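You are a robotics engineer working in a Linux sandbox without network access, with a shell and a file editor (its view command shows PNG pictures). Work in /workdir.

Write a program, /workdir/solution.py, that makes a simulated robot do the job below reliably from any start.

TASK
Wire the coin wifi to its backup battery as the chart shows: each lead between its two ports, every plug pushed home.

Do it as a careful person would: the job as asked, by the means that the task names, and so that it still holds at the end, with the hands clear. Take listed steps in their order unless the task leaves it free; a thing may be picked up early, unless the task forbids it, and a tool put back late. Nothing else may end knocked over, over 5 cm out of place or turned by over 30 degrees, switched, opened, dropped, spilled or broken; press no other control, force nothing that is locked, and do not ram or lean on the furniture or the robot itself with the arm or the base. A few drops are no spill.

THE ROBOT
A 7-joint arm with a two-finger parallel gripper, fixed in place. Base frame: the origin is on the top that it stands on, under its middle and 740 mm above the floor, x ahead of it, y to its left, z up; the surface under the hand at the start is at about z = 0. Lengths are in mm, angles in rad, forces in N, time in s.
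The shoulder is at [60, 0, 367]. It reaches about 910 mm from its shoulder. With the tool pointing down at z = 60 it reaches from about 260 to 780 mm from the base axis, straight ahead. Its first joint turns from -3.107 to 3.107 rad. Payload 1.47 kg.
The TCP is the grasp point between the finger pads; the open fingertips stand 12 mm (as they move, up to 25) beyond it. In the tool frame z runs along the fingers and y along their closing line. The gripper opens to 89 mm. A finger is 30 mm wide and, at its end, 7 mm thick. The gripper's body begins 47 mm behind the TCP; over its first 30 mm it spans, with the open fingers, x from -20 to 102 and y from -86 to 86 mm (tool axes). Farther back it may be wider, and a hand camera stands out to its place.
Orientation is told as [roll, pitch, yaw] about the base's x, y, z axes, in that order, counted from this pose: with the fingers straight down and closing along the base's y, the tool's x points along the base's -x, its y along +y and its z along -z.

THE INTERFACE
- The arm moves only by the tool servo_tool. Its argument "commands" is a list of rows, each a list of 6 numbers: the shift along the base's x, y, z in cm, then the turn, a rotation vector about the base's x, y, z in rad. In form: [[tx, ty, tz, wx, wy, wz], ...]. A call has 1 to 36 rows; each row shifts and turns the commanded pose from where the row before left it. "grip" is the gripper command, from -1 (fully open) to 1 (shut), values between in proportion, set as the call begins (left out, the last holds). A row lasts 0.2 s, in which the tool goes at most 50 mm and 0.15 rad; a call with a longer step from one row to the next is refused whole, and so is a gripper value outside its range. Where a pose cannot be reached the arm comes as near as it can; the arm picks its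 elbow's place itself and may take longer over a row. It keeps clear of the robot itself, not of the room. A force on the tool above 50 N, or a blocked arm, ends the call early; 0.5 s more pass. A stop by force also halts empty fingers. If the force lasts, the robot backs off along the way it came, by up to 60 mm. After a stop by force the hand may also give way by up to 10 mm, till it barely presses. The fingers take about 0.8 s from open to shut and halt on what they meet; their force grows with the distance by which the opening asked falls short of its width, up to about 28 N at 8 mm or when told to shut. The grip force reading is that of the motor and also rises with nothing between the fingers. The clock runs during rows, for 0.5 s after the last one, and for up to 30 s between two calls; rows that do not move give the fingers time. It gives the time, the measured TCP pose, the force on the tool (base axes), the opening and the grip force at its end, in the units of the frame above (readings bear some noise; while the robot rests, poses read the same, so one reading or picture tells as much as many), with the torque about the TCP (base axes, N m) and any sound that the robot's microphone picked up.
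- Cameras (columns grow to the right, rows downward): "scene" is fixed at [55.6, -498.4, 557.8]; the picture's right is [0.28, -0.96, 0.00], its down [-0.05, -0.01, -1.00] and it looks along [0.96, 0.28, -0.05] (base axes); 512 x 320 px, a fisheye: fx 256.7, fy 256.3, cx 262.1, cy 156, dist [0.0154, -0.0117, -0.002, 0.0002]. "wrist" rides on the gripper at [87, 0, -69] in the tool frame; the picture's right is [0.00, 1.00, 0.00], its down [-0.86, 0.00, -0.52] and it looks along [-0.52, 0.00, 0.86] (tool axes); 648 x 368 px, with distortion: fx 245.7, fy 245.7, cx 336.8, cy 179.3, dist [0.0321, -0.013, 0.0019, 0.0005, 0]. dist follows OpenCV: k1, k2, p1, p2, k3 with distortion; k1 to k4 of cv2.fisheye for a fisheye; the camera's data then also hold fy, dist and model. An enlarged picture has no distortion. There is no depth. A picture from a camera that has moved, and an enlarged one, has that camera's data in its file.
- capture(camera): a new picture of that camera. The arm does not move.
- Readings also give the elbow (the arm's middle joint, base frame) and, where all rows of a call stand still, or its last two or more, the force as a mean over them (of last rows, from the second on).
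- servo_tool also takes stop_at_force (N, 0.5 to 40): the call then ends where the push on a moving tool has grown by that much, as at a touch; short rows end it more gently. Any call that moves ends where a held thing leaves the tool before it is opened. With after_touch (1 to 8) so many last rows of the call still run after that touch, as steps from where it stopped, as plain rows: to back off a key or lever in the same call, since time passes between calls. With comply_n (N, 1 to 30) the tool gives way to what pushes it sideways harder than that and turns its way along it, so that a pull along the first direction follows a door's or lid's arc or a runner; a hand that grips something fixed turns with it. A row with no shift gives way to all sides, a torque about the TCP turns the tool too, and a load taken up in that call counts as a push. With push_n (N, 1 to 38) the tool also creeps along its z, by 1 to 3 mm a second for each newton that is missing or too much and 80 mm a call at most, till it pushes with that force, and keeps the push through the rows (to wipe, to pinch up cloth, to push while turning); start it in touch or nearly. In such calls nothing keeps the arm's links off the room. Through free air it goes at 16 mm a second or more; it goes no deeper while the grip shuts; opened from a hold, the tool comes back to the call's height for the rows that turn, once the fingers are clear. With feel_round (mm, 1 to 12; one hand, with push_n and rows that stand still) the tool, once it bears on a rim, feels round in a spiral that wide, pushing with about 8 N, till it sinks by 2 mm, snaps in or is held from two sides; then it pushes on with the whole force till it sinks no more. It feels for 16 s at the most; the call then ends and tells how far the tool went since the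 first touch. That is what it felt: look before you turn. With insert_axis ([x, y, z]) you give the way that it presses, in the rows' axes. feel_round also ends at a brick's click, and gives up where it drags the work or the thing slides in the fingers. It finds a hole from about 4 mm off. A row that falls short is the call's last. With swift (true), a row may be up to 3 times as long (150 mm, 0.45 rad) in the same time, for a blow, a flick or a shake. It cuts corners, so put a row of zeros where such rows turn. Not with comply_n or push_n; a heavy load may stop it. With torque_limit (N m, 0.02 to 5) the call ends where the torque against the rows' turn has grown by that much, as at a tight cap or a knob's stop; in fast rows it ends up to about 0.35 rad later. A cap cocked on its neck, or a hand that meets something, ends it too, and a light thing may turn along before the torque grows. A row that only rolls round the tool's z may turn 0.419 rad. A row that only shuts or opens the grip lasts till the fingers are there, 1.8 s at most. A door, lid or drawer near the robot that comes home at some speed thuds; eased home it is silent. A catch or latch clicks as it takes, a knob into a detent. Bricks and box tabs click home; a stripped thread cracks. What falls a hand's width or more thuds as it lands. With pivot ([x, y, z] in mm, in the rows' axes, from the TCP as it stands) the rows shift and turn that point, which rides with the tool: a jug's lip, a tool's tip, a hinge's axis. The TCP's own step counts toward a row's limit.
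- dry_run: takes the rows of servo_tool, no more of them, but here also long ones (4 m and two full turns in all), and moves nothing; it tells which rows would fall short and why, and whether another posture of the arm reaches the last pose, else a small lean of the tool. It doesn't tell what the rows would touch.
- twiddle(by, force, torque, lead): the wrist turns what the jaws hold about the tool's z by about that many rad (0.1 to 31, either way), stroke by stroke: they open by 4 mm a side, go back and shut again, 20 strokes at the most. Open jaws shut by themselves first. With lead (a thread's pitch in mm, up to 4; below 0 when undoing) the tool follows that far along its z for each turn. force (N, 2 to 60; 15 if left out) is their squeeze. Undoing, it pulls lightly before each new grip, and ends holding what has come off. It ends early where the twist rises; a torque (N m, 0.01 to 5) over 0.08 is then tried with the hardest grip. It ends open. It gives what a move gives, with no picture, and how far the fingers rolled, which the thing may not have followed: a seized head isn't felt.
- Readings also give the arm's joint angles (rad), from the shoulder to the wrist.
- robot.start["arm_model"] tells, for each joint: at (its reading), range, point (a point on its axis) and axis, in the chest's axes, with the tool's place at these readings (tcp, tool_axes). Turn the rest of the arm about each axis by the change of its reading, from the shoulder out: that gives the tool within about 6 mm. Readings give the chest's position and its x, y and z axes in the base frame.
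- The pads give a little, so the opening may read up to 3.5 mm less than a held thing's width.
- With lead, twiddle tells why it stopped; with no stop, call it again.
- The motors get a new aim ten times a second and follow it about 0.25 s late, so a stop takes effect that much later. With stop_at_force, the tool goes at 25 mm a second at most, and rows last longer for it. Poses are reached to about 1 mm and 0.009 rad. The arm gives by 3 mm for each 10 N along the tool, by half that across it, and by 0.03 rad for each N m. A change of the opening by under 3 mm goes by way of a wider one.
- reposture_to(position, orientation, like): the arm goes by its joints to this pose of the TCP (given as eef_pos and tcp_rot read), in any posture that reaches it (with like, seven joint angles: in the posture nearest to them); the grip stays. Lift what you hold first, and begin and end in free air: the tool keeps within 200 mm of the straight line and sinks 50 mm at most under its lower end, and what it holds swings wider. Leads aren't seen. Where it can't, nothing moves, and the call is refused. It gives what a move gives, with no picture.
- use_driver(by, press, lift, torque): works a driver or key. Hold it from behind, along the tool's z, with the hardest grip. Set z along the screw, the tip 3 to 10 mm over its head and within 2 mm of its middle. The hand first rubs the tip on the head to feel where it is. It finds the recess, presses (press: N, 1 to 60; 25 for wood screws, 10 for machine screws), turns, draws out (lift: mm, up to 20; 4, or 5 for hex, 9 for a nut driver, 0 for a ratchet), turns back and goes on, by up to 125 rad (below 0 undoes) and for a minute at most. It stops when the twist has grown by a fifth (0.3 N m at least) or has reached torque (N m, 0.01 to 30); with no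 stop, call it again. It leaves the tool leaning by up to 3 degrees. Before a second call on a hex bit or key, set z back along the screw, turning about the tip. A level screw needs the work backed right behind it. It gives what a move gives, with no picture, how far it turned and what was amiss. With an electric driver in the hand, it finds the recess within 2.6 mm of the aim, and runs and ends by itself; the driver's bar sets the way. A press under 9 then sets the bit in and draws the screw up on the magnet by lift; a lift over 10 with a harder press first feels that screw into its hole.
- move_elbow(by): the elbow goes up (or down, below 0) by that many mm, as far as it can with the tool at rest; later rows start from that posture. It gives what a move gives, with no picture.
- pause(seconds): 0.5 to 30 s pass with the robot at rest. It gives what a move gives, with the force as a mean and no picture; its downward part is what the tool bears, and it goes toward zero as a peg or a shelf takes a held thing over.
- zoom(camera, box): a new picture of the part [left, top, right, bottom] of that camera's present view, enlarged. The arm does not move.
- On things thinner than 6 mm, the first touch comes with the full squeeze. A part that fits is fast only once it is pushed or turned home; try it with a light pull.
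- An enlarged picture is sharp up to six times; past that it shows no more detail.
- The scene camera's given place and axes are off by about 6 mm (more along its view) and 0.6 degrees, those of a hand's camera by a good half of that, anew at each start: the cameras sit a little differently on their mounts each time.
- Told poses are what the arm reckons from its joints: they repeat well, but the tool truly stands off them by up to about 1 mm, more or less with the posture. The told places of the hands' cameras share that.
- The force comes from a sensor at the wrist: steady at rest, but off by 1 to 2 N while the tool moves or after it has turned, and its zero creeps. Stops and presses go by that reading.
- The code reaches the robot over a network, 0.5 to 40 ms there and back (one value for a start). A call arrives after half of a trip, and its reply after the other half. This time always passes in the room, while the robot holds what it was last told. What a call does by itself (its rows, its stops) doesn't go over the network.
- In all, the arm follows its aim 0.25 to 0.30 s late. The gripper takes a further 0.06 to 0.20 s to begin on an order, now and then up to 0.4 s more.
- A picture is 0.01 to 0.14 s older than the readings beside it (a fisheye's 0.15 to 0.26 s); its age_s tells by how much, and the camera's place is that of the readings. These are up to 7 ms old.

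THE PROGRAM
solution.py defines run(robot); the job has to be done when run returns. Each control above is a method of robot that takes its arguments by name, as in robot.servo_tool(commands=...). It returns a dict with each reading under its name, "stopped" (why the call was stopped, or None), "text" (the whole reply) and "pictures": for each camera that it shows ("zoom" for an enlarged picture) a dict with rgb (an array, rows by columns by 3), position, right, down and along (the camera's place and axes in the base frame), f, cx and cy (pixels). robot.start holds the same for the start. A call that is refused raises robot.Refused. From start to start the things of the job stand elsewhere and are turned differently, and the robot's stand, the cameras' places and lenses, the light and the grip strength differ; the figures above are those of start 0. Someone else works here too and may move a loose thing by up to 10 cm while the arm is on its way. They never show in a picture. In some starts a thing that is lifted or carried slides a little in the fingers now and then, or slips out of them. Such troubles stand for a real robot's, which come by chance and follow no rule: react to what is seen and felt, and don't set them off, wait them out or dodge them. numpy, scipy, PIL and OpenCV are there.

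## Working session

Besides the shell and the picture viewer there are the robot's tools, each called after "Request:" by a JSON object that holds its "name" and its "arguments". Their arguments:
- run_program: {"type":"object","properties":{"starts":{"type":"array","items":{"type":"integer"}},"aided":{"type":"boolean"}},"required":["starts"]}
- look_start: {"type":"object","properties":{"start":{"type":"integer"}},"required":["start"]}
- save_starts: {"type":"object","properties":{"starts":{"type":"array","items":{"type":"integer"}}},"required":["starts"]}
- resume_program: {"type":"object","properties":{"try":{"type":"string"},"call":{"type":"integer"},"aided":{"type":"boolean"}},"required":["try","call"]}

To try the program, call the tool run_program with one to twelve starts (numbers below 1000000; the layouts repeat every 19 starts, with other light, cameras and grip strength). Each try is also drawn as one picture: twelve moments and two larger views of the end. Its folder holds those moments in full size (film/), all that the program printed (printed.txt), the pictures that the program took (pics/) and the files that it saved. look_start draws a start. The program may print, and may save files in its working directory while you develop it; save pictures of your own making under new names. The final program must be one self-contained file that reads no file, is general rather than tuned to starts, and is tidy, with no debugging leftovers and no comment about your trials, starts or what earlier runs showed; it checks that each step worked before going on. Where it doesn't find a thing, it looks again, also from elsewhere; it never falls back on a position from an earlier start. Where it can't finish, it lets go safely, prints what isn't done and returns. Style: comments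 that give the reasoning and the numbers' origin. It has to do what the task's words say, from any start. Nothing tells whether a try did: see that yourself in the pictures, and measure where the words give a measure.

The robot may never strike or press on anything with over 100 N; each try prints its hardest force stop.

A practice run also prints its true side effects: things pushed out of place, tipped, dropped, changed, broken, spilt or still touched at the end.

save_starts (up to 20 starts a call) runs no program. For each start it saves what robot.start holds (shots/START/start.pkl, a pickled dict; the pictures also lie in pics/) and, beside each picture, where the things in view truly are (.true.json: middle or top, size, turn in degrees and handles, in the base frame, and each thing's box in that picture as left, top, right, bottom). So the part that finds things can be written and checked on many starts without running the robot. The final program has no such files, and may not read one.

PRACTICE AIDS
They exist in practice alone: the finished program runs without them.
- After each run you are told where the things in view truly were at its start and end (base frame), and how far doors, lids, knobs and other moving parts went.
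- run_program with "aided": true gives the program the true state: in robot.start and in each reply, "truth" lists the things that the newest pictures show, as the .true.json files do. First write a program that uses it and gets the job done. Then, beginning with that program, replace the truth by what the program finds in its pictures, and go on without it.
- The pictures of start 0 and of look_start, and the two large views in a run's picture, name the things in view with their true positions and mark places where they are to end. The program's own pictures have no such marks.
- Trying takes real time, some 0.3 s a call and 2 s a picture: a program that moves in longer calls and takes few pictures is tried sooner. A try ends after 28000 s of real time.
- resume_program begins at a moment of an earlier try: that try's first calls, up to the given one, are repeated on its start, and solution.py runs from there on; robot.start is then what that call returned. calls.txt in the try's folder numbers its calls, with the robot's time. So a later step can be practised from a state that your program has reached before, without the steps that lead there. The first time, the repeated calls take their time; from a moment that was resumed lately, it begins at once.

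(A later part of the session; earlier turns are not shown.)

```bash
cd /workdir; cat > w/base.py <<'E'
import numpy as np, cv2, pickle, time
from scipy.spatial.transform import Rotation as Rot
R0=np.diag([-1.,1.,-1.])
def unit(v):
    v=np.asarray(v,float); return v/np.linalg.norm(v)
def pose_of(r):
    return np.array(r['eef_pos'],float), Rot.from_euler('xyz',r['tcp_rot']).as_matrix()@R0
def tool_rot(head,tilt=0.):
    # head: azimuth of tool -x (camera looks that way); tilt>0 fingers lean forward
    return Rot.from_euler('z',head).as_matrix()@Rot.from_euler('y',-tilt).as_matrix()@R0
class Cam:
    def __init__(s,p):
        s.p=np.array(p['position'],float); s.R=np.array([p['right'],p['down'],p['along']],float).T
        s.K=np.array([[p['f'],0,p['cx']],[0,p.get('fy',p['f']),p['cy']],[0,0,1.]])
        s.d=np.array(p.get('dist',np.zeros(5)),float); s.rgb=p.get('rgb')
    def rays(s,uv):
        uv=np.asarray(uv,float).reshape(-1,1,2)
        n=cv2.undistortPoints(uv,s.K,s.d).reshape(-1,2)
        return np.c_[n,np.ones(len(n))]@s.R.T
    def onz(s,uv,z=0):
        r=s.rays(uv); return s.p+r*((z-s.p[2])/r[:,2])[:,None]
    def proj(s,P):
        q=(np.asarray(P,float).reshape(-1,3)-s.p)@s.R
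        return cv2.projectPoints(q,np.zeros(3),np.zeros(3),s.K,s.d)[0].reshape(-1,2)
class Arm:
    def __init__(s,robot):
        s.r=robot; s.last=robot.start; s.log=[]
    def note(s,r,tag=''):
        s.last=r
        print(tag,{k:v for k,v in r.items() if k not in('pictures','text','truth','chest axes','chest position','arm_model')}, list(r.get('pictures',{})))
        return r
    def go(s,p,R,step=40,rs=0.14,**kw):
        p0,Ra=pose_of(s.last)
        d=np.asarray(p,float)-p0; w=Rot.from_matrix(R@Ra.T).as_rotvec()
        n=int(max(1,np.ceil(np.linalg.norm(d)/step),np.ceil(np.linalg.norm(w)/rs)))
        return s.note(s.r.servo_tool(commands=[list(d/n/10)+list(w/n)]*n+[[0]*6],**kw),'go %s'%np.round(p,1))
    def pic(s,tag,box=None,cam='wrist'):
        r=s.r.capture(camera=cam) if box is None else s.r.zoom(camera=cam,box=[int(b) for b in box])
        p=list(r['pictures'].values())[0]
        s.log.append(dict(tag=tag,pic=p,pose=pose_of(s.last),truth=r.get('truth'),box=box,gap=s.last['finger_gap']))
        print(tag,p['rgb'].shape,{k:v for k,v in p.items() if k!='rgb'},[k for k in r])
        pickle.dump(s.log,open('log.pkl','wb'))
        return Cam(p)
E
python3 -c "
import sys; sys.path.insert(0,'w')
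from base import *
d=pickle.load(open('shots/0/start.pkl','rb'))
c=Cam(d['pictures']['wrist'])
print(c.onz([[404,160],[504,87],[323,222],[376,186],[548,62]]))
"
cat w/base.py > solution.py; cat >> solution.py <<'E'
import os
def run(robot):
    print(os.getcwd(), robot.start.get('truth'))
    a=Arm(robot)
    h=np.radians(45); n=np.array([np.cos(h),np.sin(h),0]); 
    t0=time.time()
    for name,P in (('router',[520,25,0]),('coin',[645,-110,0]),('bat',[375,180,0])):
        P=np.array(P,float)
        a.go(P-n*70+[0,0,130],tool_rot(h,0.3))
        print(a.last['text'])
        a.pic(name)
        a.pic(name+'z',[174,60,498,244])
        print(time.time()-t0)
    a.go([400,20,60],tool_rot(np.radians(141)))
    a.pic('yplug'); a.pic('yplugz',[270,130,400,260])
    a.go([498,-135,60],tool_rot(np.radians(141)))
    a.go([498,-135,60],tool_rot(np.radians(25)))
    a.pic('rplug'); a.pic('rplugz',[270,130,400,260])
    print(a.log[-1]['truth'])
E
```

```text
[[ 544.43597018   -1.72951163    0.        ]
 [ 428.18324356  123.77517999    0.        ]
 [ 681.34682069 -143.01520515    0.        ]
 [ 596.69599119  -44.76119238    0.        ]
 [ 396.19004361  171.37031267    0.        ]]
```

```bash
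cd /workdir; sed -i "s/\[520,25,0\]/[486,61,0]/; s/\[645,-110,0\]/[640,-94,0]/; s/\[375,180,0\]/[345,225,0]/; s/P-n\*70+\[0,0,130\],tool_rot(h,0.3)/P-n*110+[0,0,110],tool_rot(h,0.5)/" solution.py
```

```text
(no output)
```

Request:
{"name": "run_program", "arguments": {"starts": [0], "aided": true}}

```text
start 0: the program ran to its end; ended at 17 s after 16 calls; force stops 0; side effects: none; picture: runs/003_start0/film.png
truly, at the start (base frame, mm): red lead middle [374.0, 11.0, 5.0]; red plug middle [228.0, 143.0, 7.0], turned 40.0 degrees; red plug middle [498.0, -135.0, 7.0], turned 25.0 degrees; yellow lead middle [547.0, -99.0, 3.0]; yellow plug middle [396.0, 23.0, 8.0], turned 51.0 degrees; yellow plug middle [697.0, -221.0, 8.0], turned 51.0 degrees; blue lead middle [477.0, -118.0, 2.0]; blue plug middle [229.0, 85.0, 7.0], turned 49.0 degrees; blue plug middle [726.0, -323.0, 7.0], turned 51.0 degrees
truly, at the end (base frame, mm): red lead middle [374.0, 11.0, 5.0]; red plug middle [228.0, 143.0, 7.0], turned 40.0 degrees; red plug middle [498.0, -135.0, 7.0], turned 25.0 degrees; yellow lead middle [547.0, -99.0, 3.0]; yellow plug middle [396.0, 23.0, 8.0], turned 51.0 degrees; yellow plug middle [697.0, -221.0, 8.0], turned 51.0 degrees; blue lead middle [477.0, -118.0, 2.0]; blue plug middle [229.0, 85.0, 7.0], turned 49.0 degrees; blue plug middle [726.0, -323.0, 7.0], turned 51.0 degrees; wiring chart middle [556.0, 294.0, 175.0], turned -45.0 degrees
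p_rot': [0.002, 0.004, 0.434], 'force': [0.2, -0.6, 0.1], 'wrist_torque': [0.09, 0.03, -0.01], 'finger_gap': 88.8, 'grip_force': 0.1, 'joint angles': [0.243, 0.579, -0.487, 2.236, 0.613, 0.463, 1.969], 'elbow': [258.9, 24.0, 586.9], "joints allow a turn about the tool's z of": [1.396, -6.283]} []
rplug (368, 648, 3) {'position': array([ 419.4, -171.4,  130.4]), 'right': array([-4.195e-01,  9.077e-01,  7.000e-04]), 'down': array([0.7784, 0.3593, 0.5149]), 'along': array([ 0.4671,  0.2165, -0.8573]), 'f': 245.7, 'cx': 336.8, 'cy': 179.3, 'fy': 245.7, 'dist': array([ 0.0321, -0.013 ,  0.0019,  0.0005,  0.    ]), 'model': 'radial', 'age_s': 0.038} ['stopped', 'text', 'taken', 'truth', 'pictures']
rplugz (372, 648, 3) {'position': array([ 419.4, -171.4,  130.4]), 'right': array([-4.197e-01,  9.076e-01,  7.000e-04]), 'down': array([0.7783, 0.3595, 0.5148]), 'along': array([ 0.467 ,  0.2166, -0.8574]), 'f': 705.5, 'cx': 329.1, 'cy': 141.5, 'age_s': 0.034} ['stopped', 'text', '2.87 times; it has an f, cx and cy of its own', 'truth', 'pictures']
[{'name': 'red lead', 'centre': [374.0, 11.0, 5.0], 'corners': [[242.0, 126.0, 6.0], [242.0, 126.0, 6.0], [489.0, -115.0, 7.0], [489.0, -115.0, 7.0]], 'top_z': 9.0}, {'name': 'red plug', 'centre': [228.0, 143.0, 7.0], 'size': [13.0, 13.0, 48.0], 'yaw': 40.0, 'tilt': 90, 'foot_top_z': [0.0, 13.0]}, {'name': 'red plug', 'centre': [498.0, -135.0, 7.0], 'size': [13.0, 13.0, 48.0], 'yaw': 25.0, 'tilt': 90, 'foot_top_z': [0.0, 13.0]}, {'name': 'yellow lead', 'centre': [547.0, -99.0, 3.0], 'corners': [[415.0, 9.0, 7.0], [415.0, 9.0, 7.0], [679.0, -206.0, 7.0], [679.0, -206.0, 7.0]], 'top_z': 7.0}, {'name': 'yellow plug', 'centre': [396.0, 23.0, 8.0], 'size': [15.0, 15.0, 51.0], 'yaw': 51.0, 'tilt': 90, 'foot_top_z': [0.0, 15.0]}, {'name': 'yellow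 plug', 'centre': [697.0, -221.0, 8.0], 'size': [15.0, 15.0, 51.0], 'yaw': 51.0, 'tilt': 90, 'foot_top_z': [0.0, 15.0]}, {'name': 'blue lead', 'centre': [477.0, -118.0, 2.0], 'corners': [[245.0, 71.0, 6.0], [245.0, 71.0, 6.0], [709.0, -309.0, 6.0], [709.0, -309.0, 6.0]], 'top_z': 6.0}, {'name': 'blue plug', 'centre': [229.0, 85.0, 7.0], 'size': [13.0, 13.0, 48.0], 'yaw': 49.0, 'tilt': 90, 'foot_top_z': [0.0, 13.0]}, {'name': 'blue plug', 'centre': [726.0, -323.0, 7.0], 'size': [13.0, 13.0, 48.0], 'yaw': 51.0, 'tilt': 90, 'foot_top_z': [0.0, 13.0]}, {'name': 'wiring chart', 'centre': [556.0, 294.0, 175.0], 'size': [420.0, 140.0, 349.0], 'yaw': -45.0, 'tilt': 0, 'foot_top_z': [0.0, 349.0]}]
```

```bash
cd /workdir; ls -R runs/003_start0 | head -60; cut -c1-700 runs/003_start0/printed.txt | sed -n 2,22p; head -c 100 runs/003_start0/printed.txt; cut -c1-200 runs/003_start0/calls.txt; cat > w/mont.py <<'E'
import sys,pickle,numpy as np,cv2
def mont(ims,out,cols=2,size=(648,368),tags=None):
    R=[]
    for i,im in enumerate(ims):
        s=min(size[0]/im.shape[1],size[1]/im.shape[0])
        t=cv2.resize(im,None,fx=s,fy=s,interpolation=cv2.INTER_AREA if s<1 else cv2.INTER_LINEAR)[:size[1],:size[0]]
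        if t.ndim==2: t=np.dstack([t]*3)
        c=np.zeros((size[1],size[0],3),np.uint8); c[:t.shape[0],:t.shape[1]]=t
        if tags: cv2.putText(c,str(tags[i]),(4,16),0,.5,(0,255,0),1)
        R.append(c)
    while len(R)%cols: R.append(R[0]*0)
    cv2.imwrite(out,np.vstack([np.hstack(R[i:i+cols]) for i in range(0,len(R),cols)])[:,:,::-1])
if __name__=='__main__':
    L=pickle.load(open(sys.argv[1]+'/log.pkl','rb'))
    if len(sys.argv)>2: L=eval('L['+sys.argv[2]+']')
    mont([l['pic']['rgb'][::-1,::-1] for l in L],'w/m.jpg',tags=[l['tag'] for l in L])
E
python3 w/mont.py runs/003_start0
```

```text
runs/003_start0:
calls.txt
film
film.png
log.pkl
pics
printed.txt
solution.py

runs/003_start0/film:
00_0s.png
01_0s.png
02_8s.png
03_8s.png
04_8s.png
05_8s.png
06_13s.png
07_13s.png
08_13s.png
09_13s.png
10_17s.png
11_17s.png

runs/003_start0/pics:
000_scene.json
000_scene.png
000_wrist.json
000_wrist.png
002_wrist.json
002_wrist.png
003_zoom.json
003_zoom.png
005_wrist.json
005_wrist.png
006_zoom.json
006_zoom.png
009_wrist.json
009_wrist.png
010_zoom.json
010_zoom.png
012_wrist.json
012_wrist.png
013_zoom.json
013_zoom.png
017_wrist.json
017_wrist.png
018_zoom.json
018_zoom.png
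go [408.2 -16.8 110. ] {'stopped': None, 't': 2.2, 'eef_pos': [408.8, -16.4, 109.7], 'tcp_rot': [-0.002, -0.499, 0.784], 'force': [0.7, -1.1, 0.6], 'wrist_torque': [0.11, 0.11, 0.08], 'finger_gap': 88.8, 'grip_force': 0.0, 'joint angles': [-0.569, 0.115, 0.461, 2.712, 1.562, 0.333, 0.733], 'elbow': [140.0, -24.0, 653.0], "joints allow a turn about the tool's z of": [2.269, -3.665]} []
t: 2.2
eef_pos: [408.8, -16.4, 109.7]
tcp_rot: [-0.002, -0.499, 0.784]
force: [0.7, -1.1, 0.6]
wrist_torque: [0.11, 0.11, 0.08]
finger_gap: 88.8
grip_force: 0.0
joint angles: [-0.569, 0.115, 0.461, 2.712, 1.562, 0.333, 0.733]
elbow: [140.0, -24.0, 653.0]
joints allow a turn about the tool's z of: [2.269, -3.665]
chest position: [-0.1, -0.1, 367.0]
chest axes: [[1.0, 0.0, 0.0], [0.0, 1.0, 0.0], [0.0, 0.0, 1.0]]
router (368, 648, 3) {'position': array([330.6, -93.9, 129.8]), 'right': array([-0.7043,  0.7099, -0.0028]), 'down': array([0.357 , 0.3576, 0.8629]), 'along': array([ 0.6136,  0.6069, -0.5052]), 'f': 245.7, 'cx': 336.8, 'cy': 179.3, 'fy': 245.7, 'dist': array([ 0.0321, -0.013 ,  0.0019,  0.0005,  0.    ]), 'model': 'radial', 'age_s': 0.04} ['stopped', 'text', 'taken', 'truth', 'pictures']
routerz (372, 648, 3) {'position': array([330.6, -93.9, 129.8]), 'right': array([-0.7043,  0.7099, -0.0028]), 'down': array([0.3571, 0.3576, 0.8629]), 'along': array([ 0.6136,  0.6068, -0.5053]), 'f': 496.7, 'cx': 325.7, 'cy': 240.8, 'age_s': 0.047} ['stopped', 'text', '2.02 times; it has an f, cx and cy of its own', 'truth', 'pictures']
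2.7838973999023438
go [ 562.2 -171.8  110. ] {'stopped': None, 't': 4.2, 'eef_pos': [562.0, -171.8, 109.3], 'tcp_rot': [0.0, -0.498, 0.784], 'force': [0.8, -1.2, 0.2], 'wrist_torque': [0.14, 0.12, 0.09], 'finger_gap': 88.8, 'grip_force': 0.2, 'joint angles': [-0.628, 0.524, 0.199, 2.094, 0.829, 0.513, 1.168], 'elbow': [221.0, -104.0, 595.1], "joints allow a turn about the tool's z of": [1.92, -5.585]} []
t: 4.2
eef_pos: [562.0, -171.8, 109.3]
tcp_rot: [0.0, -0.498, 0.784]
force: [0.8, -1.2, 0.2]
/workdir/runs/003_start0 [{'name': 'red lead', 'centre': [374.0, 11.0, 5.0], 'corners': [[242.0, 1261 2.2 s servo_tool
2 2.2 s capture
3 2.3 s zoom
4 4.2 s servo_tool
5 4.3 s capture
6 4.3 s zoom
7 7.7 s servo_tool
8 7.8 s capture
9 7.8 s zoom
10 11.2 s servo_tool
11 11.2 s capture
12 11.3 s zoom
13 13.2 s servo_tool
14 17.0 s servo_tool
15 17.0 s capture
16 17.1 s zoom
```

View /workdir/w/m.jpg

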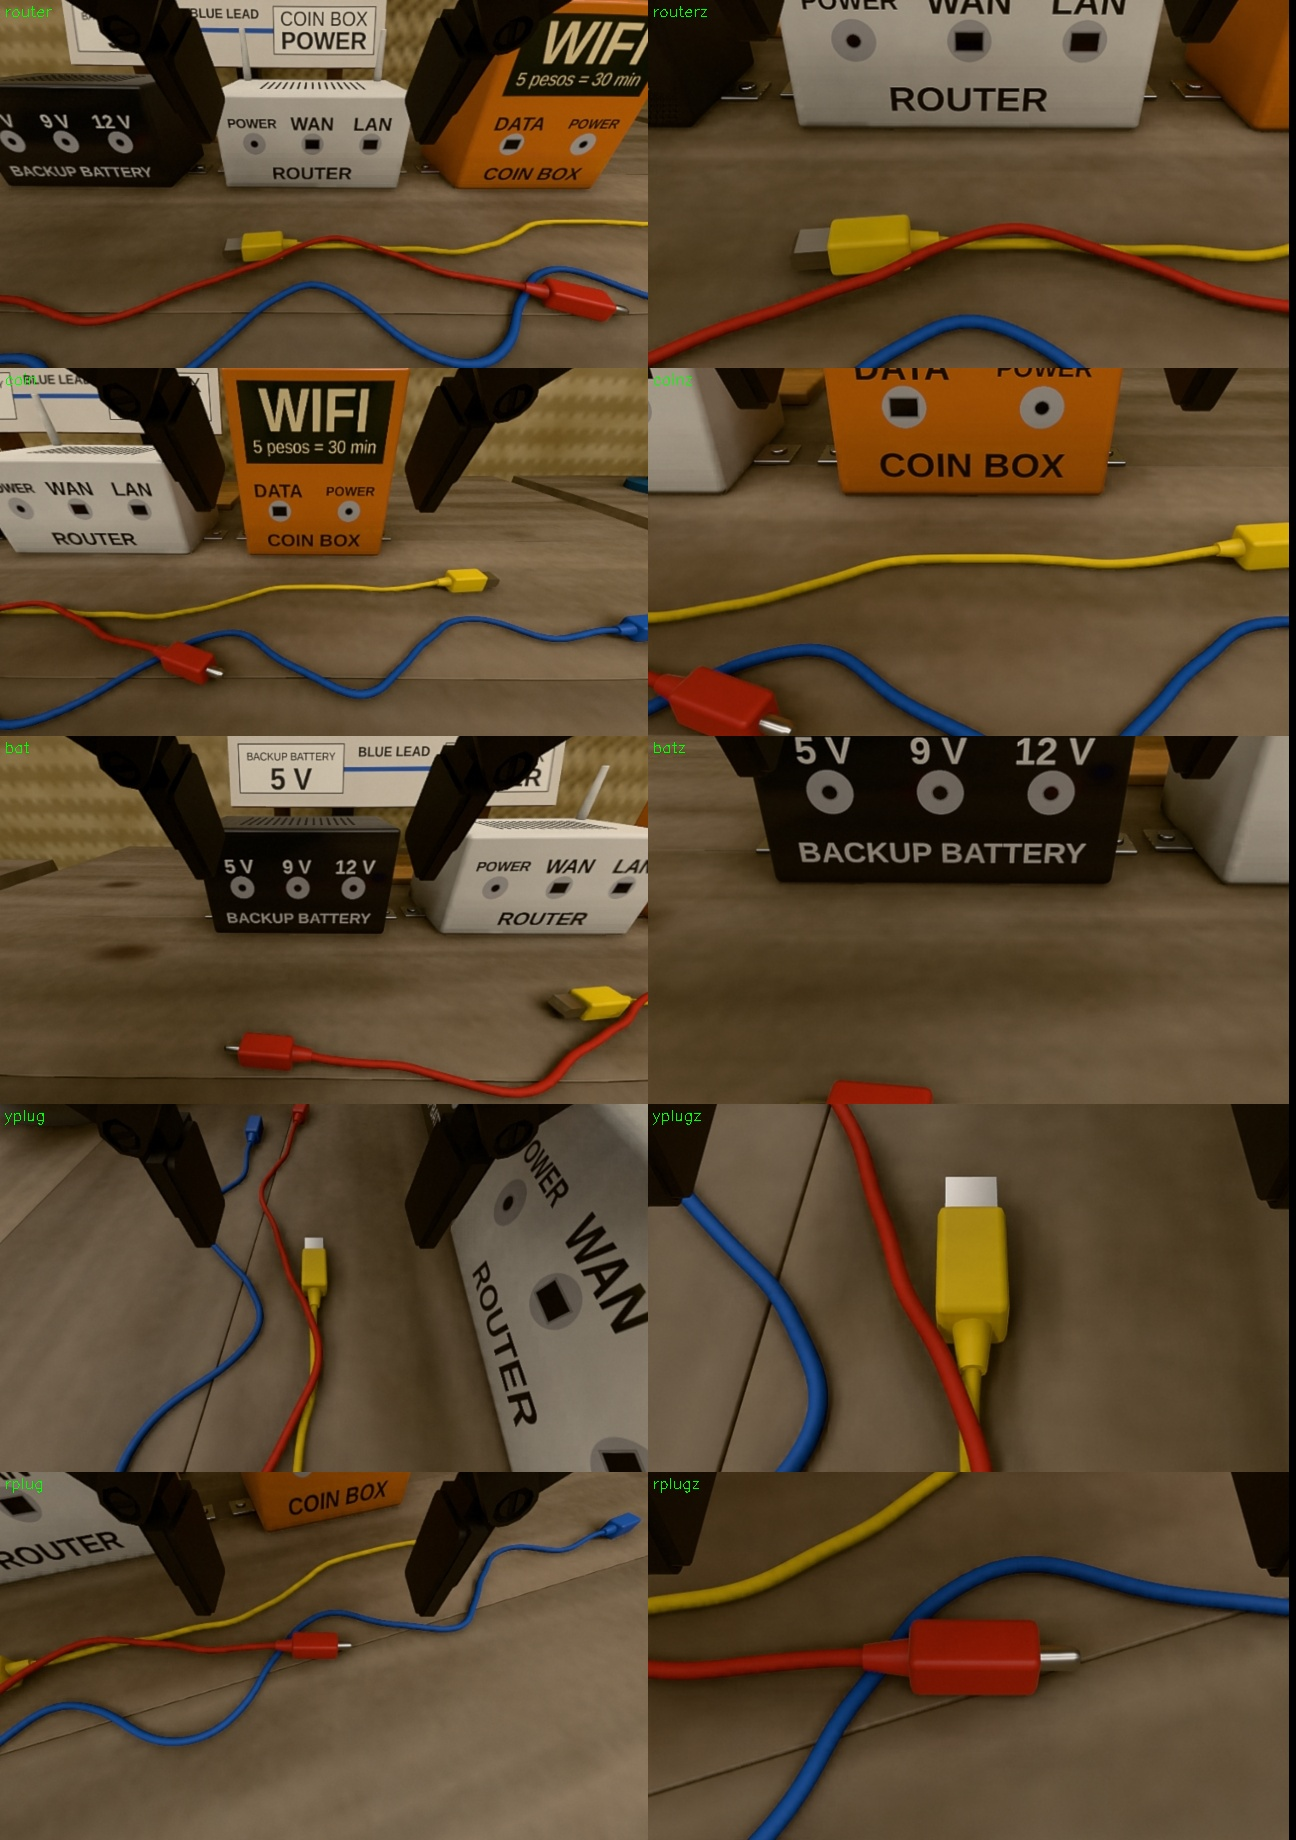

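```bash
cd /workdir; cat > w/t1.py <<'E'
import sys; sys.path.insert(0,'w')
from base import *
L={l['tag']:Cam(l['pic']) for l in pickle.load(open('runs/003_start0/log.pkl','rb'))}
row={'router':0,'coin':1,'bat':2,'yplug':3,'rplug':4}
def px(tag,u,v):
    c=L[tag]; H,W=c.rgb.shape[:2]; s=368/H
    if tag.endswith('z'): u-=648; v-=368*row[tag[:-1]]
    else: v-=368*row[tag]
    return [W-1-u/s,H-1-v/s]
def face(tag,a,b,pts):
    c=L[tag]; A,B=c.onz([px(tag,*a),px(tag,*b)]); u=unit(B-A); n=np.cross([0,0,1],u); M=(A+B)/2
    print(tag,'width',np.linalg.norm(B-A),'mid',M,'normal',np.degrees(np.arctan2(n[1],n[0])))
    for t,p in pts:
        cc=L[t]; r=cc.rays(px(t,*p))[0]; P=cc.p+r*((M-cc.p)@n)/(r@n); print('  ',p,P.round(1),'u',((P-M)@u).round(1))
face('routerz',(798,127),(1140,128),[('routerz',p) for p in [(853,41),(969,41),(1084,41),(947,41),(991,41)]]+[('router',(220,92)),('router',(408,92))])
face('coinz',(840,493),(1104,494),[('coinz',p) for p in [(903,408),(1042,408)]]+[('coin',(243,463)),('coin',(384,464)),('coin',(235,380))])
face('batz',(775,883),(1113,883),[('batz',p) for p in [(829,793),(940,793),(1051,793)]]+[('bat',(401,828))])
c=L['yplugz']; 
for p,z in [((938,1208),15),((1004,1208),15),((935,1316),15),((1009,1316),15),((945,1177),11.5),((997,1177),11.5),((972,1368),7.5)]: print(p,c.onz(px('yplugz',*p),z).round(1))
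c=L['rplugz']; 
for p,z in [((910,1620),13),((1039,1622),13),((908,1672),13),((1039,1674),13),((1080,1657),6.5),((863,1660),6.5)]: print(p,c.onz(px('rplugz',*p),z).round(1))
E
python3 w/t1.py
```

```text
routerz width 179.61348685926347 mid [490.36365892  61.74178308   0.        ] normal 44.71571669302117
   (853, 41) [451.3 101.2  47.5] u -55.6
   (969, 41) [490.2  62.   47.7] u -0.3
   (1084, 41) [528.7  23.1  47.8] u 54.4
   (947, 41) [482.8  69.4  47.6] u -10.8
   (991, 41) [497.5  54.5  47.7] u 10.2
   (220, 92) [435.1 117.6  93.1] u -78.6
   (408, 92) [547.5   4.   93.6] u 81.2
coinz width 138.94562345535567 mid [645.12944182 -93.69874146   0.        ] normal 44.56548317848728
   (903, 408) [621.7 -69.9  47. ] u -33.3
   (1042, 408) [ 668.3 -117.3   47.3] u 33.1
   (243, 463) [602.1 -50.1  90.1] u -61.3
   (384, 464) [ 687.3 -136.5   89.6] u 60.1
   (235, 380) [603.8 -51.7 147.5] u -58.9
batz width 168.5239971642846 mid [327.34646929 223.8081189    0.        ] normal 45.10010824629116
   (829, 793) [291.5 259.5  47.8] u -50.6
   (940, 793) [326.9 224.2  47.8] u -0.6
   (1051, 793) [362.3 189.   47.8] u 49.3
   (401, 828) [386.1 165.3  97.7] u 82.9
(938, 1208) [[385.2  24.7  15. ]]
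(1004, 1208) [[394.2  35.6  15. ]]
(935, 1316) [[406.3   7.4  15. ]]
(1009, 1316) [[415.4  18.5  15. ]]
(945, 1177) [[376.6  33.4  11.5]]
(997, 1177) [[384.1  42.5  11.5]]
(972, 1368) [[416.6   8.2   7.5]]
(910, 1620) [[ 496.3 -123.6   13. ]]
(1039, 1622) [[ 507.2 -148.4   13. ]]
(908, 1672) [[ 484.5 -129.1   13. ]]
(1039, 1674) [[ 495.1 -153.2   13. ]]
(1080, 1657) [[ 507.  -158.6    6.5]]
(863, 1660) [[ 486.8 -116.7    6.5]]
```

```bash
cd /workdir; python3 - <<'E'
s=open('w/base.py').read()
s=s.replace("""        print(tag,p['rgb'].shape,{k:v for k,v in p.items() if k!='rgb'},[k for k in r])\n""","")
s=s.replace("""{k:v for k,v in r.items() if k not in('pictures','text','truth','chest axes','chest position','arm_model')}, list(r.get('pictures',{})))""","""' '.join(f'{k[:9]}={v}'.replace(', ',',') for k,v in r.items() if v is not None and k not in('pictures','text','truth','chest axes','chest position','arm_model','elbow','joint angles') and not k.startswith('joints')))""")
open('w/base.py','w').write(s)
E
cat w/base.py > solution.py; cat >> solution.py <<'E'
def run(robot):
    a=Arm(robot)
    h=np.radians(16)
    P=np.array([55.6,-498.4,557.8])+np.array([0.9598,0.2766,-0.0476])*420-[0,0,80]
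    a.go(P,tool_rot(h))
    for g in (-1,0,0.4,0.72):
        a.note(robot.servo_tool(commands=[[0]*6]*3,grip=g),'grip%s'%g)
        a.pic('front%s'%g,[142,76,382,236],'scene')
    a.go(P,tool_rot(h-np.pi/2))
    a.pic('side',[142,76,382,236],'scene')
    a.pic('side',[62,0,462,236],'scene')
    a.go([400,-300,50],tool_rot(0))
    for g in (-1,0,0.3,0.5,0.72,1):
        a.go([400,-300,32],tool_rot(0),grip=g)
        a.note(robot.servo_tool(commands=[[0]*6]*3,grip=g),'grip%s'%g)
        if g in (0.3,0.72): a.pic('w%s'%g)
        a.note(robot.servo_tool(commands=[[0,0,-.07,0,0,0]]*36,stop_at_force=3),'touch')
    a.go([400,-300,100],tool_rot(0))
E
```

```text
(no output)
```

Request:
{"name": "run_program", "arguments": {"starts": [0], "aided": true}}

```text
start 0: the program ran to its end; ended at 54 s after 34 calls; force stops 0; side effects: none; picture: runs/004_start0/film.png
truly, at the start (base frame, mm): red lead middle [374.0, 11.0, 5.0]; red plug middle [228.0, 143.0, 7.0], turned 40.0 degrees; red plug middle [498.0, -135.0, 7.0], turned 25.0 degrees; yellow lead middle [547.0, -99.0, 3.0]; yellow plug middle [396.0, 23.0, 8.0], turned 51.0 degrees; yellow plug middle [697.0, -221.0, 8.0], turned 51.0 degrees; blue lead middle [477.0, -118.0, 2.0]; blue plug middle [229.0, 85.0, 7.0], turned 49.0 degrees; blue plug middle [726.0, -323.0, 7.0], turned 51.0 degrees
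truly, at the end (base frame, mm): red lead middle [374.0, 11.0, 5.0]; red plug middle [228.0, 143.0, 7.0], turned 40.0 degrees; red plug middle [498.0, -135.0, 7.0], turned 25.0 degrees; yellow lead middle [547.0, -99.0, 3.0]; yellow plug middle [396.0, 23.0, 8.0], turned 51.0 degrees; yellow plug middle [697.0, -221.0, 8.0], turned 51.0 degrees; blue lead middle [477.0, -118.0, 2.0]; blue plug middle [229.0, 85.0, 7.0], turned 49.0 degrees; blue plug middle [726.0, -323.0, 7.0], turned 51.0 degrees
row's line,as far along as the tool got
go [ 400 -300   32] t=37.9 eef_pos=[400.3,-300.7,31.8] tcp_rot=[0.0,0.0,0.002] force=[-0.5,0.1,-0.2] wrist_tor=[-0.01,-0.08,0.0] finger_ga=22.1 grip_forc=0.0
grip0.5 t=39.1 eef_pos=[400.2,-300.7,31.7] tcp_rot=[0.0,0.0,0.002] force=[-0.6,-0.1,-0.3] mean forc=[-0.52,0.11,-0.26] wrist_tor=[0.01,-0.1,0.0] finger_ga=22.1 grip_forc=0.0
touch stopped=stopped in row 12: the force on the tool changed by as much as was asked; the commanded pose now lies on the row's line,as far along as the tool got t=41.9 eef_pos=[400.0,-300.1,25.4] tcp_rot=[0.0,0.0,0.002] force=[0.2,0.0,0.5] wrist_tor=[-0.02,0.05,0.0] finger_ga=22.1 grip_forc=0.1 stopped i=the force on the tool changed by as much as was asked; the commanded pose now lies on the row's line,as far along as the tool got
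go [ 400 -300   32] t=42.9 eef_pos=[399.8,-299.9,31.3] tcp_rot=[0.0,0.0,0.002] force=[0.1,0.3,-0.1] wrist_tor=[-0.05,0.01,0.0] finger_ga=12.0 grip_forc=0.0
grip0.72 t=44.1 eef_pos=[399.8,-299.9,31.3] tcp_rot=[0.0,0.0,0.002] force=[0.3,0.2,0.0] mean forc=[0.21,0.25,-0.05] wrist_tor=[-0.03,0.05,0.0] finger_ga=12.0 grip_forc=0.1
touch stopped=stopped in row 12: the force on the tool changed by as much as was asked; the commanded pose now lies on the row's line,as far along as the tool got t=47.1 eef_pos=[400.1,-300.3,25.5] tcp_rot=[0.0,0.0,0.002] force=[0.2,-0.1,1.0] wrist_tor=[0.0,0.05,0.0] finger_ga=12.0 grip_forc=0.0 stopped i=the force on the tool changed by as much as was asked; the commanded pose now lies on the row's line,as far along as the tool got
go [ 400 -300   32] t=48.1 eef_pos=[399.6,-299.9,31.9] tcp_rot=[0.0,0.0,-0.002] force=[0.0,-0.2,0.0] wrist_tor=[0.02,-0.01,0.0] finger_ga=0.0 grip_forc=22.6
grip1 t=49.3 eef_pos=[399.8,-299.9,31.9] tcp_rot=[0.0,0.0,-0.002] force=[-0.1,-0.3,0.2] mean forc=[-0.17,-0.05,0.08] wrist_tor=[0.04,-0.02,0.0] finger_ga=0.0 grip_forc=22.2
touch stopped=stopped in row 13: the force on the tool changed by as much as was asked; the commanded pose now lies on the row's line,as far along as the tool got t=52.4 eef_pos=[400.1,-299.7,24.6] tcp_rot=[0.0,0.0,-0.002] force=[0.1,0.1,0.3] wrist_tor=[0.0,0.05,0.0] finger_ga=0.0 grip_forc=21.5 stopped i=the force on the tool changed by as much as was asked; the commanded pose now lies on the row's line,as far along as the tool got
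go [ 400 -300  100] t=53.6 eef_pos=[399.3,-300.1,100.1] tcp_rot=[0.0,0.0,-0.002] force=[0.4,-0.4,-0.2] wrist_tor=[0.05,0.07,0.0] finger_ga=0.0 grip_forc=22.4
```

```bash
cd /workdir; grep touch runs/004_start0/printed.txt | grep -o "eef_pos=[^ ]*\|finger_ga=[^ ]*" | paste - -; python3 - <<'E'
import sys; sys.path.insert(0,'w')
from mont import *
L=pickle.load(open('runs/004_start0/log.pkl','rb'))
print([l['pic']['rgb'].shape for l in L],[l['gap'] for l in L],L[0]['pic']['f'])
mont([l['pic']['rgb'] for l in L],'w/m.jpg',cols=3,size=(512,320),tags=[l['tag'] for l in L])
E
```

```text
eef_pos=[400.2,-299.7,12.4]	finger_ga=88.8
eef_pos=[400.2,-299.8,24.0]	finger_ga=44.1
eef_pos=[400.0,-299.9,25.1]	finger_ga=31.3
eef_pos=[400.0,-300.1,25.4]	finger_ga=22.1
eef_pos=[400.1,-300.3,25.5]	finger_ga=12.0
eef_pos=[400.1,-299.7,24.6]	finger_ga=0.0
[(512, 512, 3), (512, 512, 3), (512, 512, 3), (512, 512, 3), (512, 512, 3), (512, 512, 3), (368, 648, 3), (368, 648, 3)] [88.8, 44.1, 26.0, 12.0, 12.0, 12.0, 31.3, 12.0] 490.9
```

View /workdir/w/m.jpg

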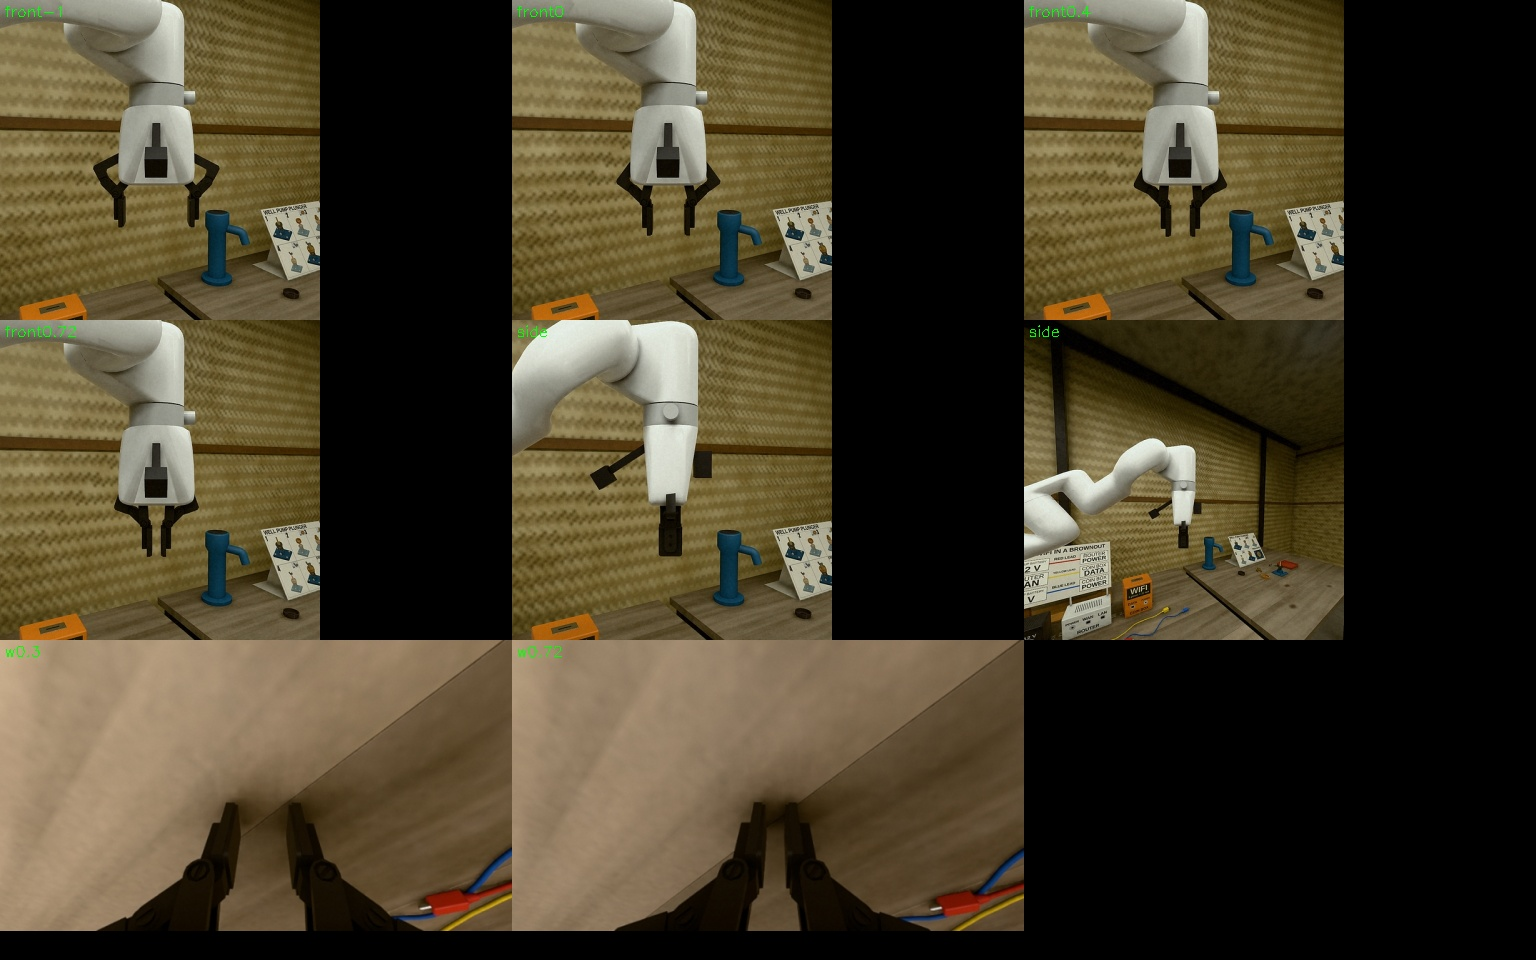

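```bash
cd /workdir; sed -i "s/f'{k\[:9\]}={v}'.replace(', ',',')/f'{k[:9]}={v}'.replace(', ',',')[:150 if 'stopped' not in k else 60]/" w/base.py; cat w/base.py > solution.py; cat >> solution.py <<'E'
def hv(h): return np.array([np.cos(h),np.sin(h),0])
def tr(a,name):
    print('TRUTH',[(t['centre'],t['yaw'],t['tilt']) for t in a.log[-1]['truth'] if t['name']==name])
def one(a,robot,name,c,h,half,port,hn,off):
    T=np.radians(25)
    R=tool_rot(h,T); F=np.array([c[0],c[1],half])+hv(h)*14
    p=F-hv(h)*30; p[2]=1.0; p=p-R@[15,0,25.3]
    a.go(pose_of(a.last)[0]*[1,1,0]+[0,0,200],pose_of(a.last)[1],grip=0.35)
    a.go(p+[0,0,150],R)
    a.go(p+[0,0,30],R); a.pic('above',[237,120,437,234])
    a.go(p,R,step=8,stop_at_force=8); a.pic('down',[257,120,417,210])
    a.note(robot.servo_tool(commands=[[0]*6]*3,grip=1)); a.pic('shut',[257,120,417,210]); tr(a,name)
    p,R=pose_of(a.last); Ft=R.T@(F-p)
    a.go(p+[0,0,60],R)
    R2=tool_rot(hn,T); n=hv(hn); q=np.array(port)-R2@Ft+off
    a.go(q-n*60+[0,0,10],R2); a.pic('far');
    a.go(q-n*18,R2); a.go(q-n*16,R2); a.pic('near',[257,120,417,210]); tr(a,name)
    a.go(q+n*3,R2,step=1,stop_at_force=6); a.pic('touch',[257,120,417,210]); tr(a,name)
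    print('depth',(pose_of(a.last)[0]-q)@n)
    a.note(robot.servo_tool(commands=[[0]*6]*3,push_n=20,feel_round=5,insert_axis=list(n))); print(a.last['text'])
    print('depth',(pose_of(a.last)[0]-q)@n,pose_of(a.last)[0]-q)
    a.pic('felt',[257,120,417,210]); tr(a,name)
    a.note(robot.servo_tool(commands=[[0]*6]*3,grip=0.4))
    p,R=pose_of(a.last)
    a.go(p-n*15+[0,0,35],R); a.pic('left',[237,70,437,184]); tr(a,name)
def run(robot):
    a=Arm(robot)
    one(a,robot,'red plug',(498,-135),np.radians(-65),6.5,[451.3,101.2,47.5],np.radians(44.7),np.zeros(3))
    one(a,robot,'yellow plug',(697,-221),np.radians(-39),7.5,[621.7,-69.9,47.2],np.radians(44.6),np.zeros(3))
E
```

```text
(no output)
```

Request:
{"name": "run_program", "arguments": {"starts": [0], "aided": true}}

```text
start 0: the program ran to its end; ended at 62 s after 42 calls; force stops 0; side effects: none; picture: runs/005_start0/film.png
truly, at the start (base frame, mm): red lead middle [374.0, 11.0, 5.0]; red plug middle [228.0, 143.0, 7.0], turned 40.0 degrees; red plug middle [498.0, -135.0, 7.0], turned 25.0 degrees; yellow lead middle [547.0, -99.0, 3.0]; yellow plug middle [396.0, 23.0, 8.0], turned 51.0 degrees; yellow plug middle [697.0, -221.0, 8.0], turned 51.0 degrees; blue lead middle [477.0, -118.0, 2.0]; blue plug middle [229.0, 85.0, 7.0], turned 49.0 degrees; blue plug middle [726.0, -323.0, 7.0], turned 51.0 degrees
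truly, at the end (base frame, mm): red lead middle [368.0, 8.0, 3.0]; red plug middle [227.0, 144.0, 7.0], turned 39.0 degrees; red plug middle [498.0, -135.0, 7.0], turned 25.0 degrees; yellow lead middle [469.0, -33.0, 15.0]; yellow plug middle [327.0, 92.0, 8.0], turned 61.0 degrees; yellow plug middle [611.0, -78.0, 50.0], turned 135.0 degrees; blue lead middle [477.0, -118.0, 2.0]; blue plug middle [229.0, 85.0, 7.0], turned 49.0 degrees; blue plug middle [726.0, -323.0, 7.0], turned 51.0 degrees; wiring chart middle [556.0, 294.0, 175.0], turned -45.0 degrees
.0] finger_ga=14.7 grip_forc=27.3
go [ 559.2 -131.3   80.6] t=48.8 eef_pos=[559.7,-131.6,81.2] tcp_rot=[0.003,-0.435,0.781] force=[1.5,-1.0,0.9] wrist_tor=[0.09,0.23,0.1] finger_ga=15.1 grip_forc=28.4
go [ 589.1 -101.8   70.6] t=50.0 eef_pos=[589.6,-101.5,69.8] tcp_rot=[0.003,-0.435,0.781] force=[1.4,-1.0,1.1] wrist_tor=[0.08,0.22,0.09] finger_ga=15.1 grip_forc=28.5
go [ 590.6 -100.4   70.6] t=51.0 eef_pos=[590.5,-100.2,71.1] tcp_rot=[0.001,-0.435,0.771] force=[1.4,-1.0,0.8] wrist_tor=[0.1,0.23,0.1] finger_ga=15.1 grip_forc=27.6
TRUTH [([331.0, 86.0, 8.0], 65.0, 90), ([600.0, -91.0, 48.0], 134.0, 90)]
go [604.1 -87.1  70.6] stopped=stopped in row 11: the force on the tool changed by  t=53.8 eef_pos=[594.2,-97.3,70.3] tcp_rot=[-0.002,-0.433,0.775] force=[-0.1,-1.0,0.0] wrist_tor=[0.03,0.05,0.02] finger_ga=15.1 grip_forc=27.9 stopped i=the force on the tool changed by as much as was as
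TRUTH [([330.0, 86.0, 8.0], 65.0, 90), ([604.0, -88.0, 47.0], 134.0, 90)]
depth -11.200041480298998
 stopped=stopped in row 3: it sank and bears again,or is held t=59.1 eef_pos=[602.6,-85.9,74.0] tcp_rot=[0.0,-0.389,0.778] force=[-0.4,-1.6,-0.2] mean forc=[-6.04,-5.31,2.07] wrist_tor=[0.04,-0.01,0.04] finger_ga=14.7 grip_forc=28.0 the tool =[8.3,10.9,3.4] heard=snap stopped i=it sank and bears again,or is held from two sides;
t: 59.1
eef_pos: [602.6, -85.9, 74.0]
tcp_rot: [0.0, -0.389, 0.778]
force: [-0.4, -1.6, -0.2]
mean force: [-6.04, -5.31, 2.07]
wrist_torque: [0.04, -0.01, 0.04]
finger_gap: 14.7
grip_force: 28.0
joint angles: [-2.395, -1.157, 1.979, 1.972, 1.709, 1.197, 1.119]
elbow: [296.0, 153.0, 466.0]
joints allow a turn about the tool's z of: [1.92, -4.189]
the tool went since the first touch: [8.3, 10.9, 3.4]
chest position: [-0.1, -0.1, 367.0]
chest axes: [[1.0, 0.0001, 0.0], [-0.0001, 1.0, 0.0], [0.0, 0.0, 1.0]]
heard: snap
stopped in row 3: it sank and bears again, or is held from two sides; the commanded pose is now the measured one
depth 2.785522110170202 [0.64792305 3.31008177 3.38155349]
TRUTH [([327.0, 92.0, 8.0], 61.0, 90), ([611.0, -78.0, 50.0], 134.0, 89)]
 t=60.8 eef_pos=[602.6,-86.0,74.0] tcp_rot=[0.0,-0.389,0.778] force=[0.1,-0.1,0.2] mean forc=[0.11,-0.36,-0.05] wrist_tor=[0.01,0.03,0.0] finger_ga=26.9 grip_forc=0.1
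go [591.9 -96.5 109. ] t=61.7 eef_pos=[591.6,-96.1,108.9] tcp_rot=[-0.002,-0.389,0.778] force=[0.3,-0.1,0.2] wrist_tor=[0.01,0.04,0.01] finger_ga=26.9 grip_forc=0.1
TRUTH [([327.0, 92.0, 8.0], 61.0, 90), ([611.0, -78.0, 50.0], 135.0, 89)]
```

```bash
cd /workdir; sed -n 1,8p runs/005_start0/printed.txt | cut -c1-260; python3 w/mont.py runs/005_start0 '8:'
```

```text
go [ 444.2 -113.9  200. ] t=1.4 eef_pos=[443.8,-113.4,199.9] tcp_rot=[0.0,0.002,-0.002] force=[0.1,-0.2,-0.1] wrist_tor=[0.03,0.01,0.0] finger_ga=28.3 grip_forc=0.0
go [ 492.5 -123.1  180.3] t=4.0 eef_pos=[486.9,-121.8,182.7] tcp_rot=[-0.033,-0.386,-0.961] force=[-0.9,0.5,-1.0] wrist_tor=[-0.13,-0.16,0.04] finger_ga=28.3 grip_forc=0.1 out of re=row 9 (row 9: joint 7 at its end (1 is at the shoulder); short by 5.0 mm and 0
go [ 492.5 -123.1   60.3] t=5.1 eef_pos=[488.6,-121.7,163.1] tcp_rot=[-0.023,-0.387,-0.959] force=[-1.0,-0.1,-0.9] wrist_tor=[-0.04,-0.16,0.06] finger_ga=28.3 grip_forc=0.0 out of re=row 1 (row 1: joint 7 at its end (1 is at the shoulder); short by 11.0 mm and
go [ 492.5 -123.1   30.3] t=6.3 eef_pos=[489.8,-120.4,152.7] tcp_rot=[-0.017,-0.393,-0.97] force=[-0.4,0.0,0.0] wrist_tor=[0.01,-0.03,0.02] finger_ga=28.3 grip_forc=0.0 out of re=row 2 (row 2: joint 7 at its end (1 is at the shoulder); short by 5.0 mm and 0.01
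 t=7.9 eef_pos=[490.0,-120.4,153.0] tcp_rot=[-0.017,-0.391,-0.97] force=[0.1,0.2,0.2] mean forc=[-0.14,0.13,0.12] wrist_tor=[-0.01,0.01,-0.01] finger_ga=0.0 grip_forc=22.9
TRUTH [([228.0, 143.0, 7.0], 40.0, 90), ([498.0, -135.0, 7.0], 25.0, 90)]
go [ 490.  -120.4  213. ] t=9.1 eef_pos=[489.5,-120.8,212.8] tcp_rot=[-0.017,-0.391,-0.97] force=[-0.1,0.1,-0.1] wrist_tor=[-0.01,-0.02,0.0] finger_ga=0.0 grip_forc=23.0
go [381.3  34.  202.5] t=11.3 eef_pos=[427.0,-29.3,206.2] tcp_rot=[0.011,-0.415,0.051] force=[1.2,-0.3,0.4] wrist_tor=[0.06,0.19,0.02] finger_ga=0.0 grip_forc=22.4 out of re=row 8 (row 8: the arm would meet the robot's body; short by 5.0 mm and 0.052 rad)
```

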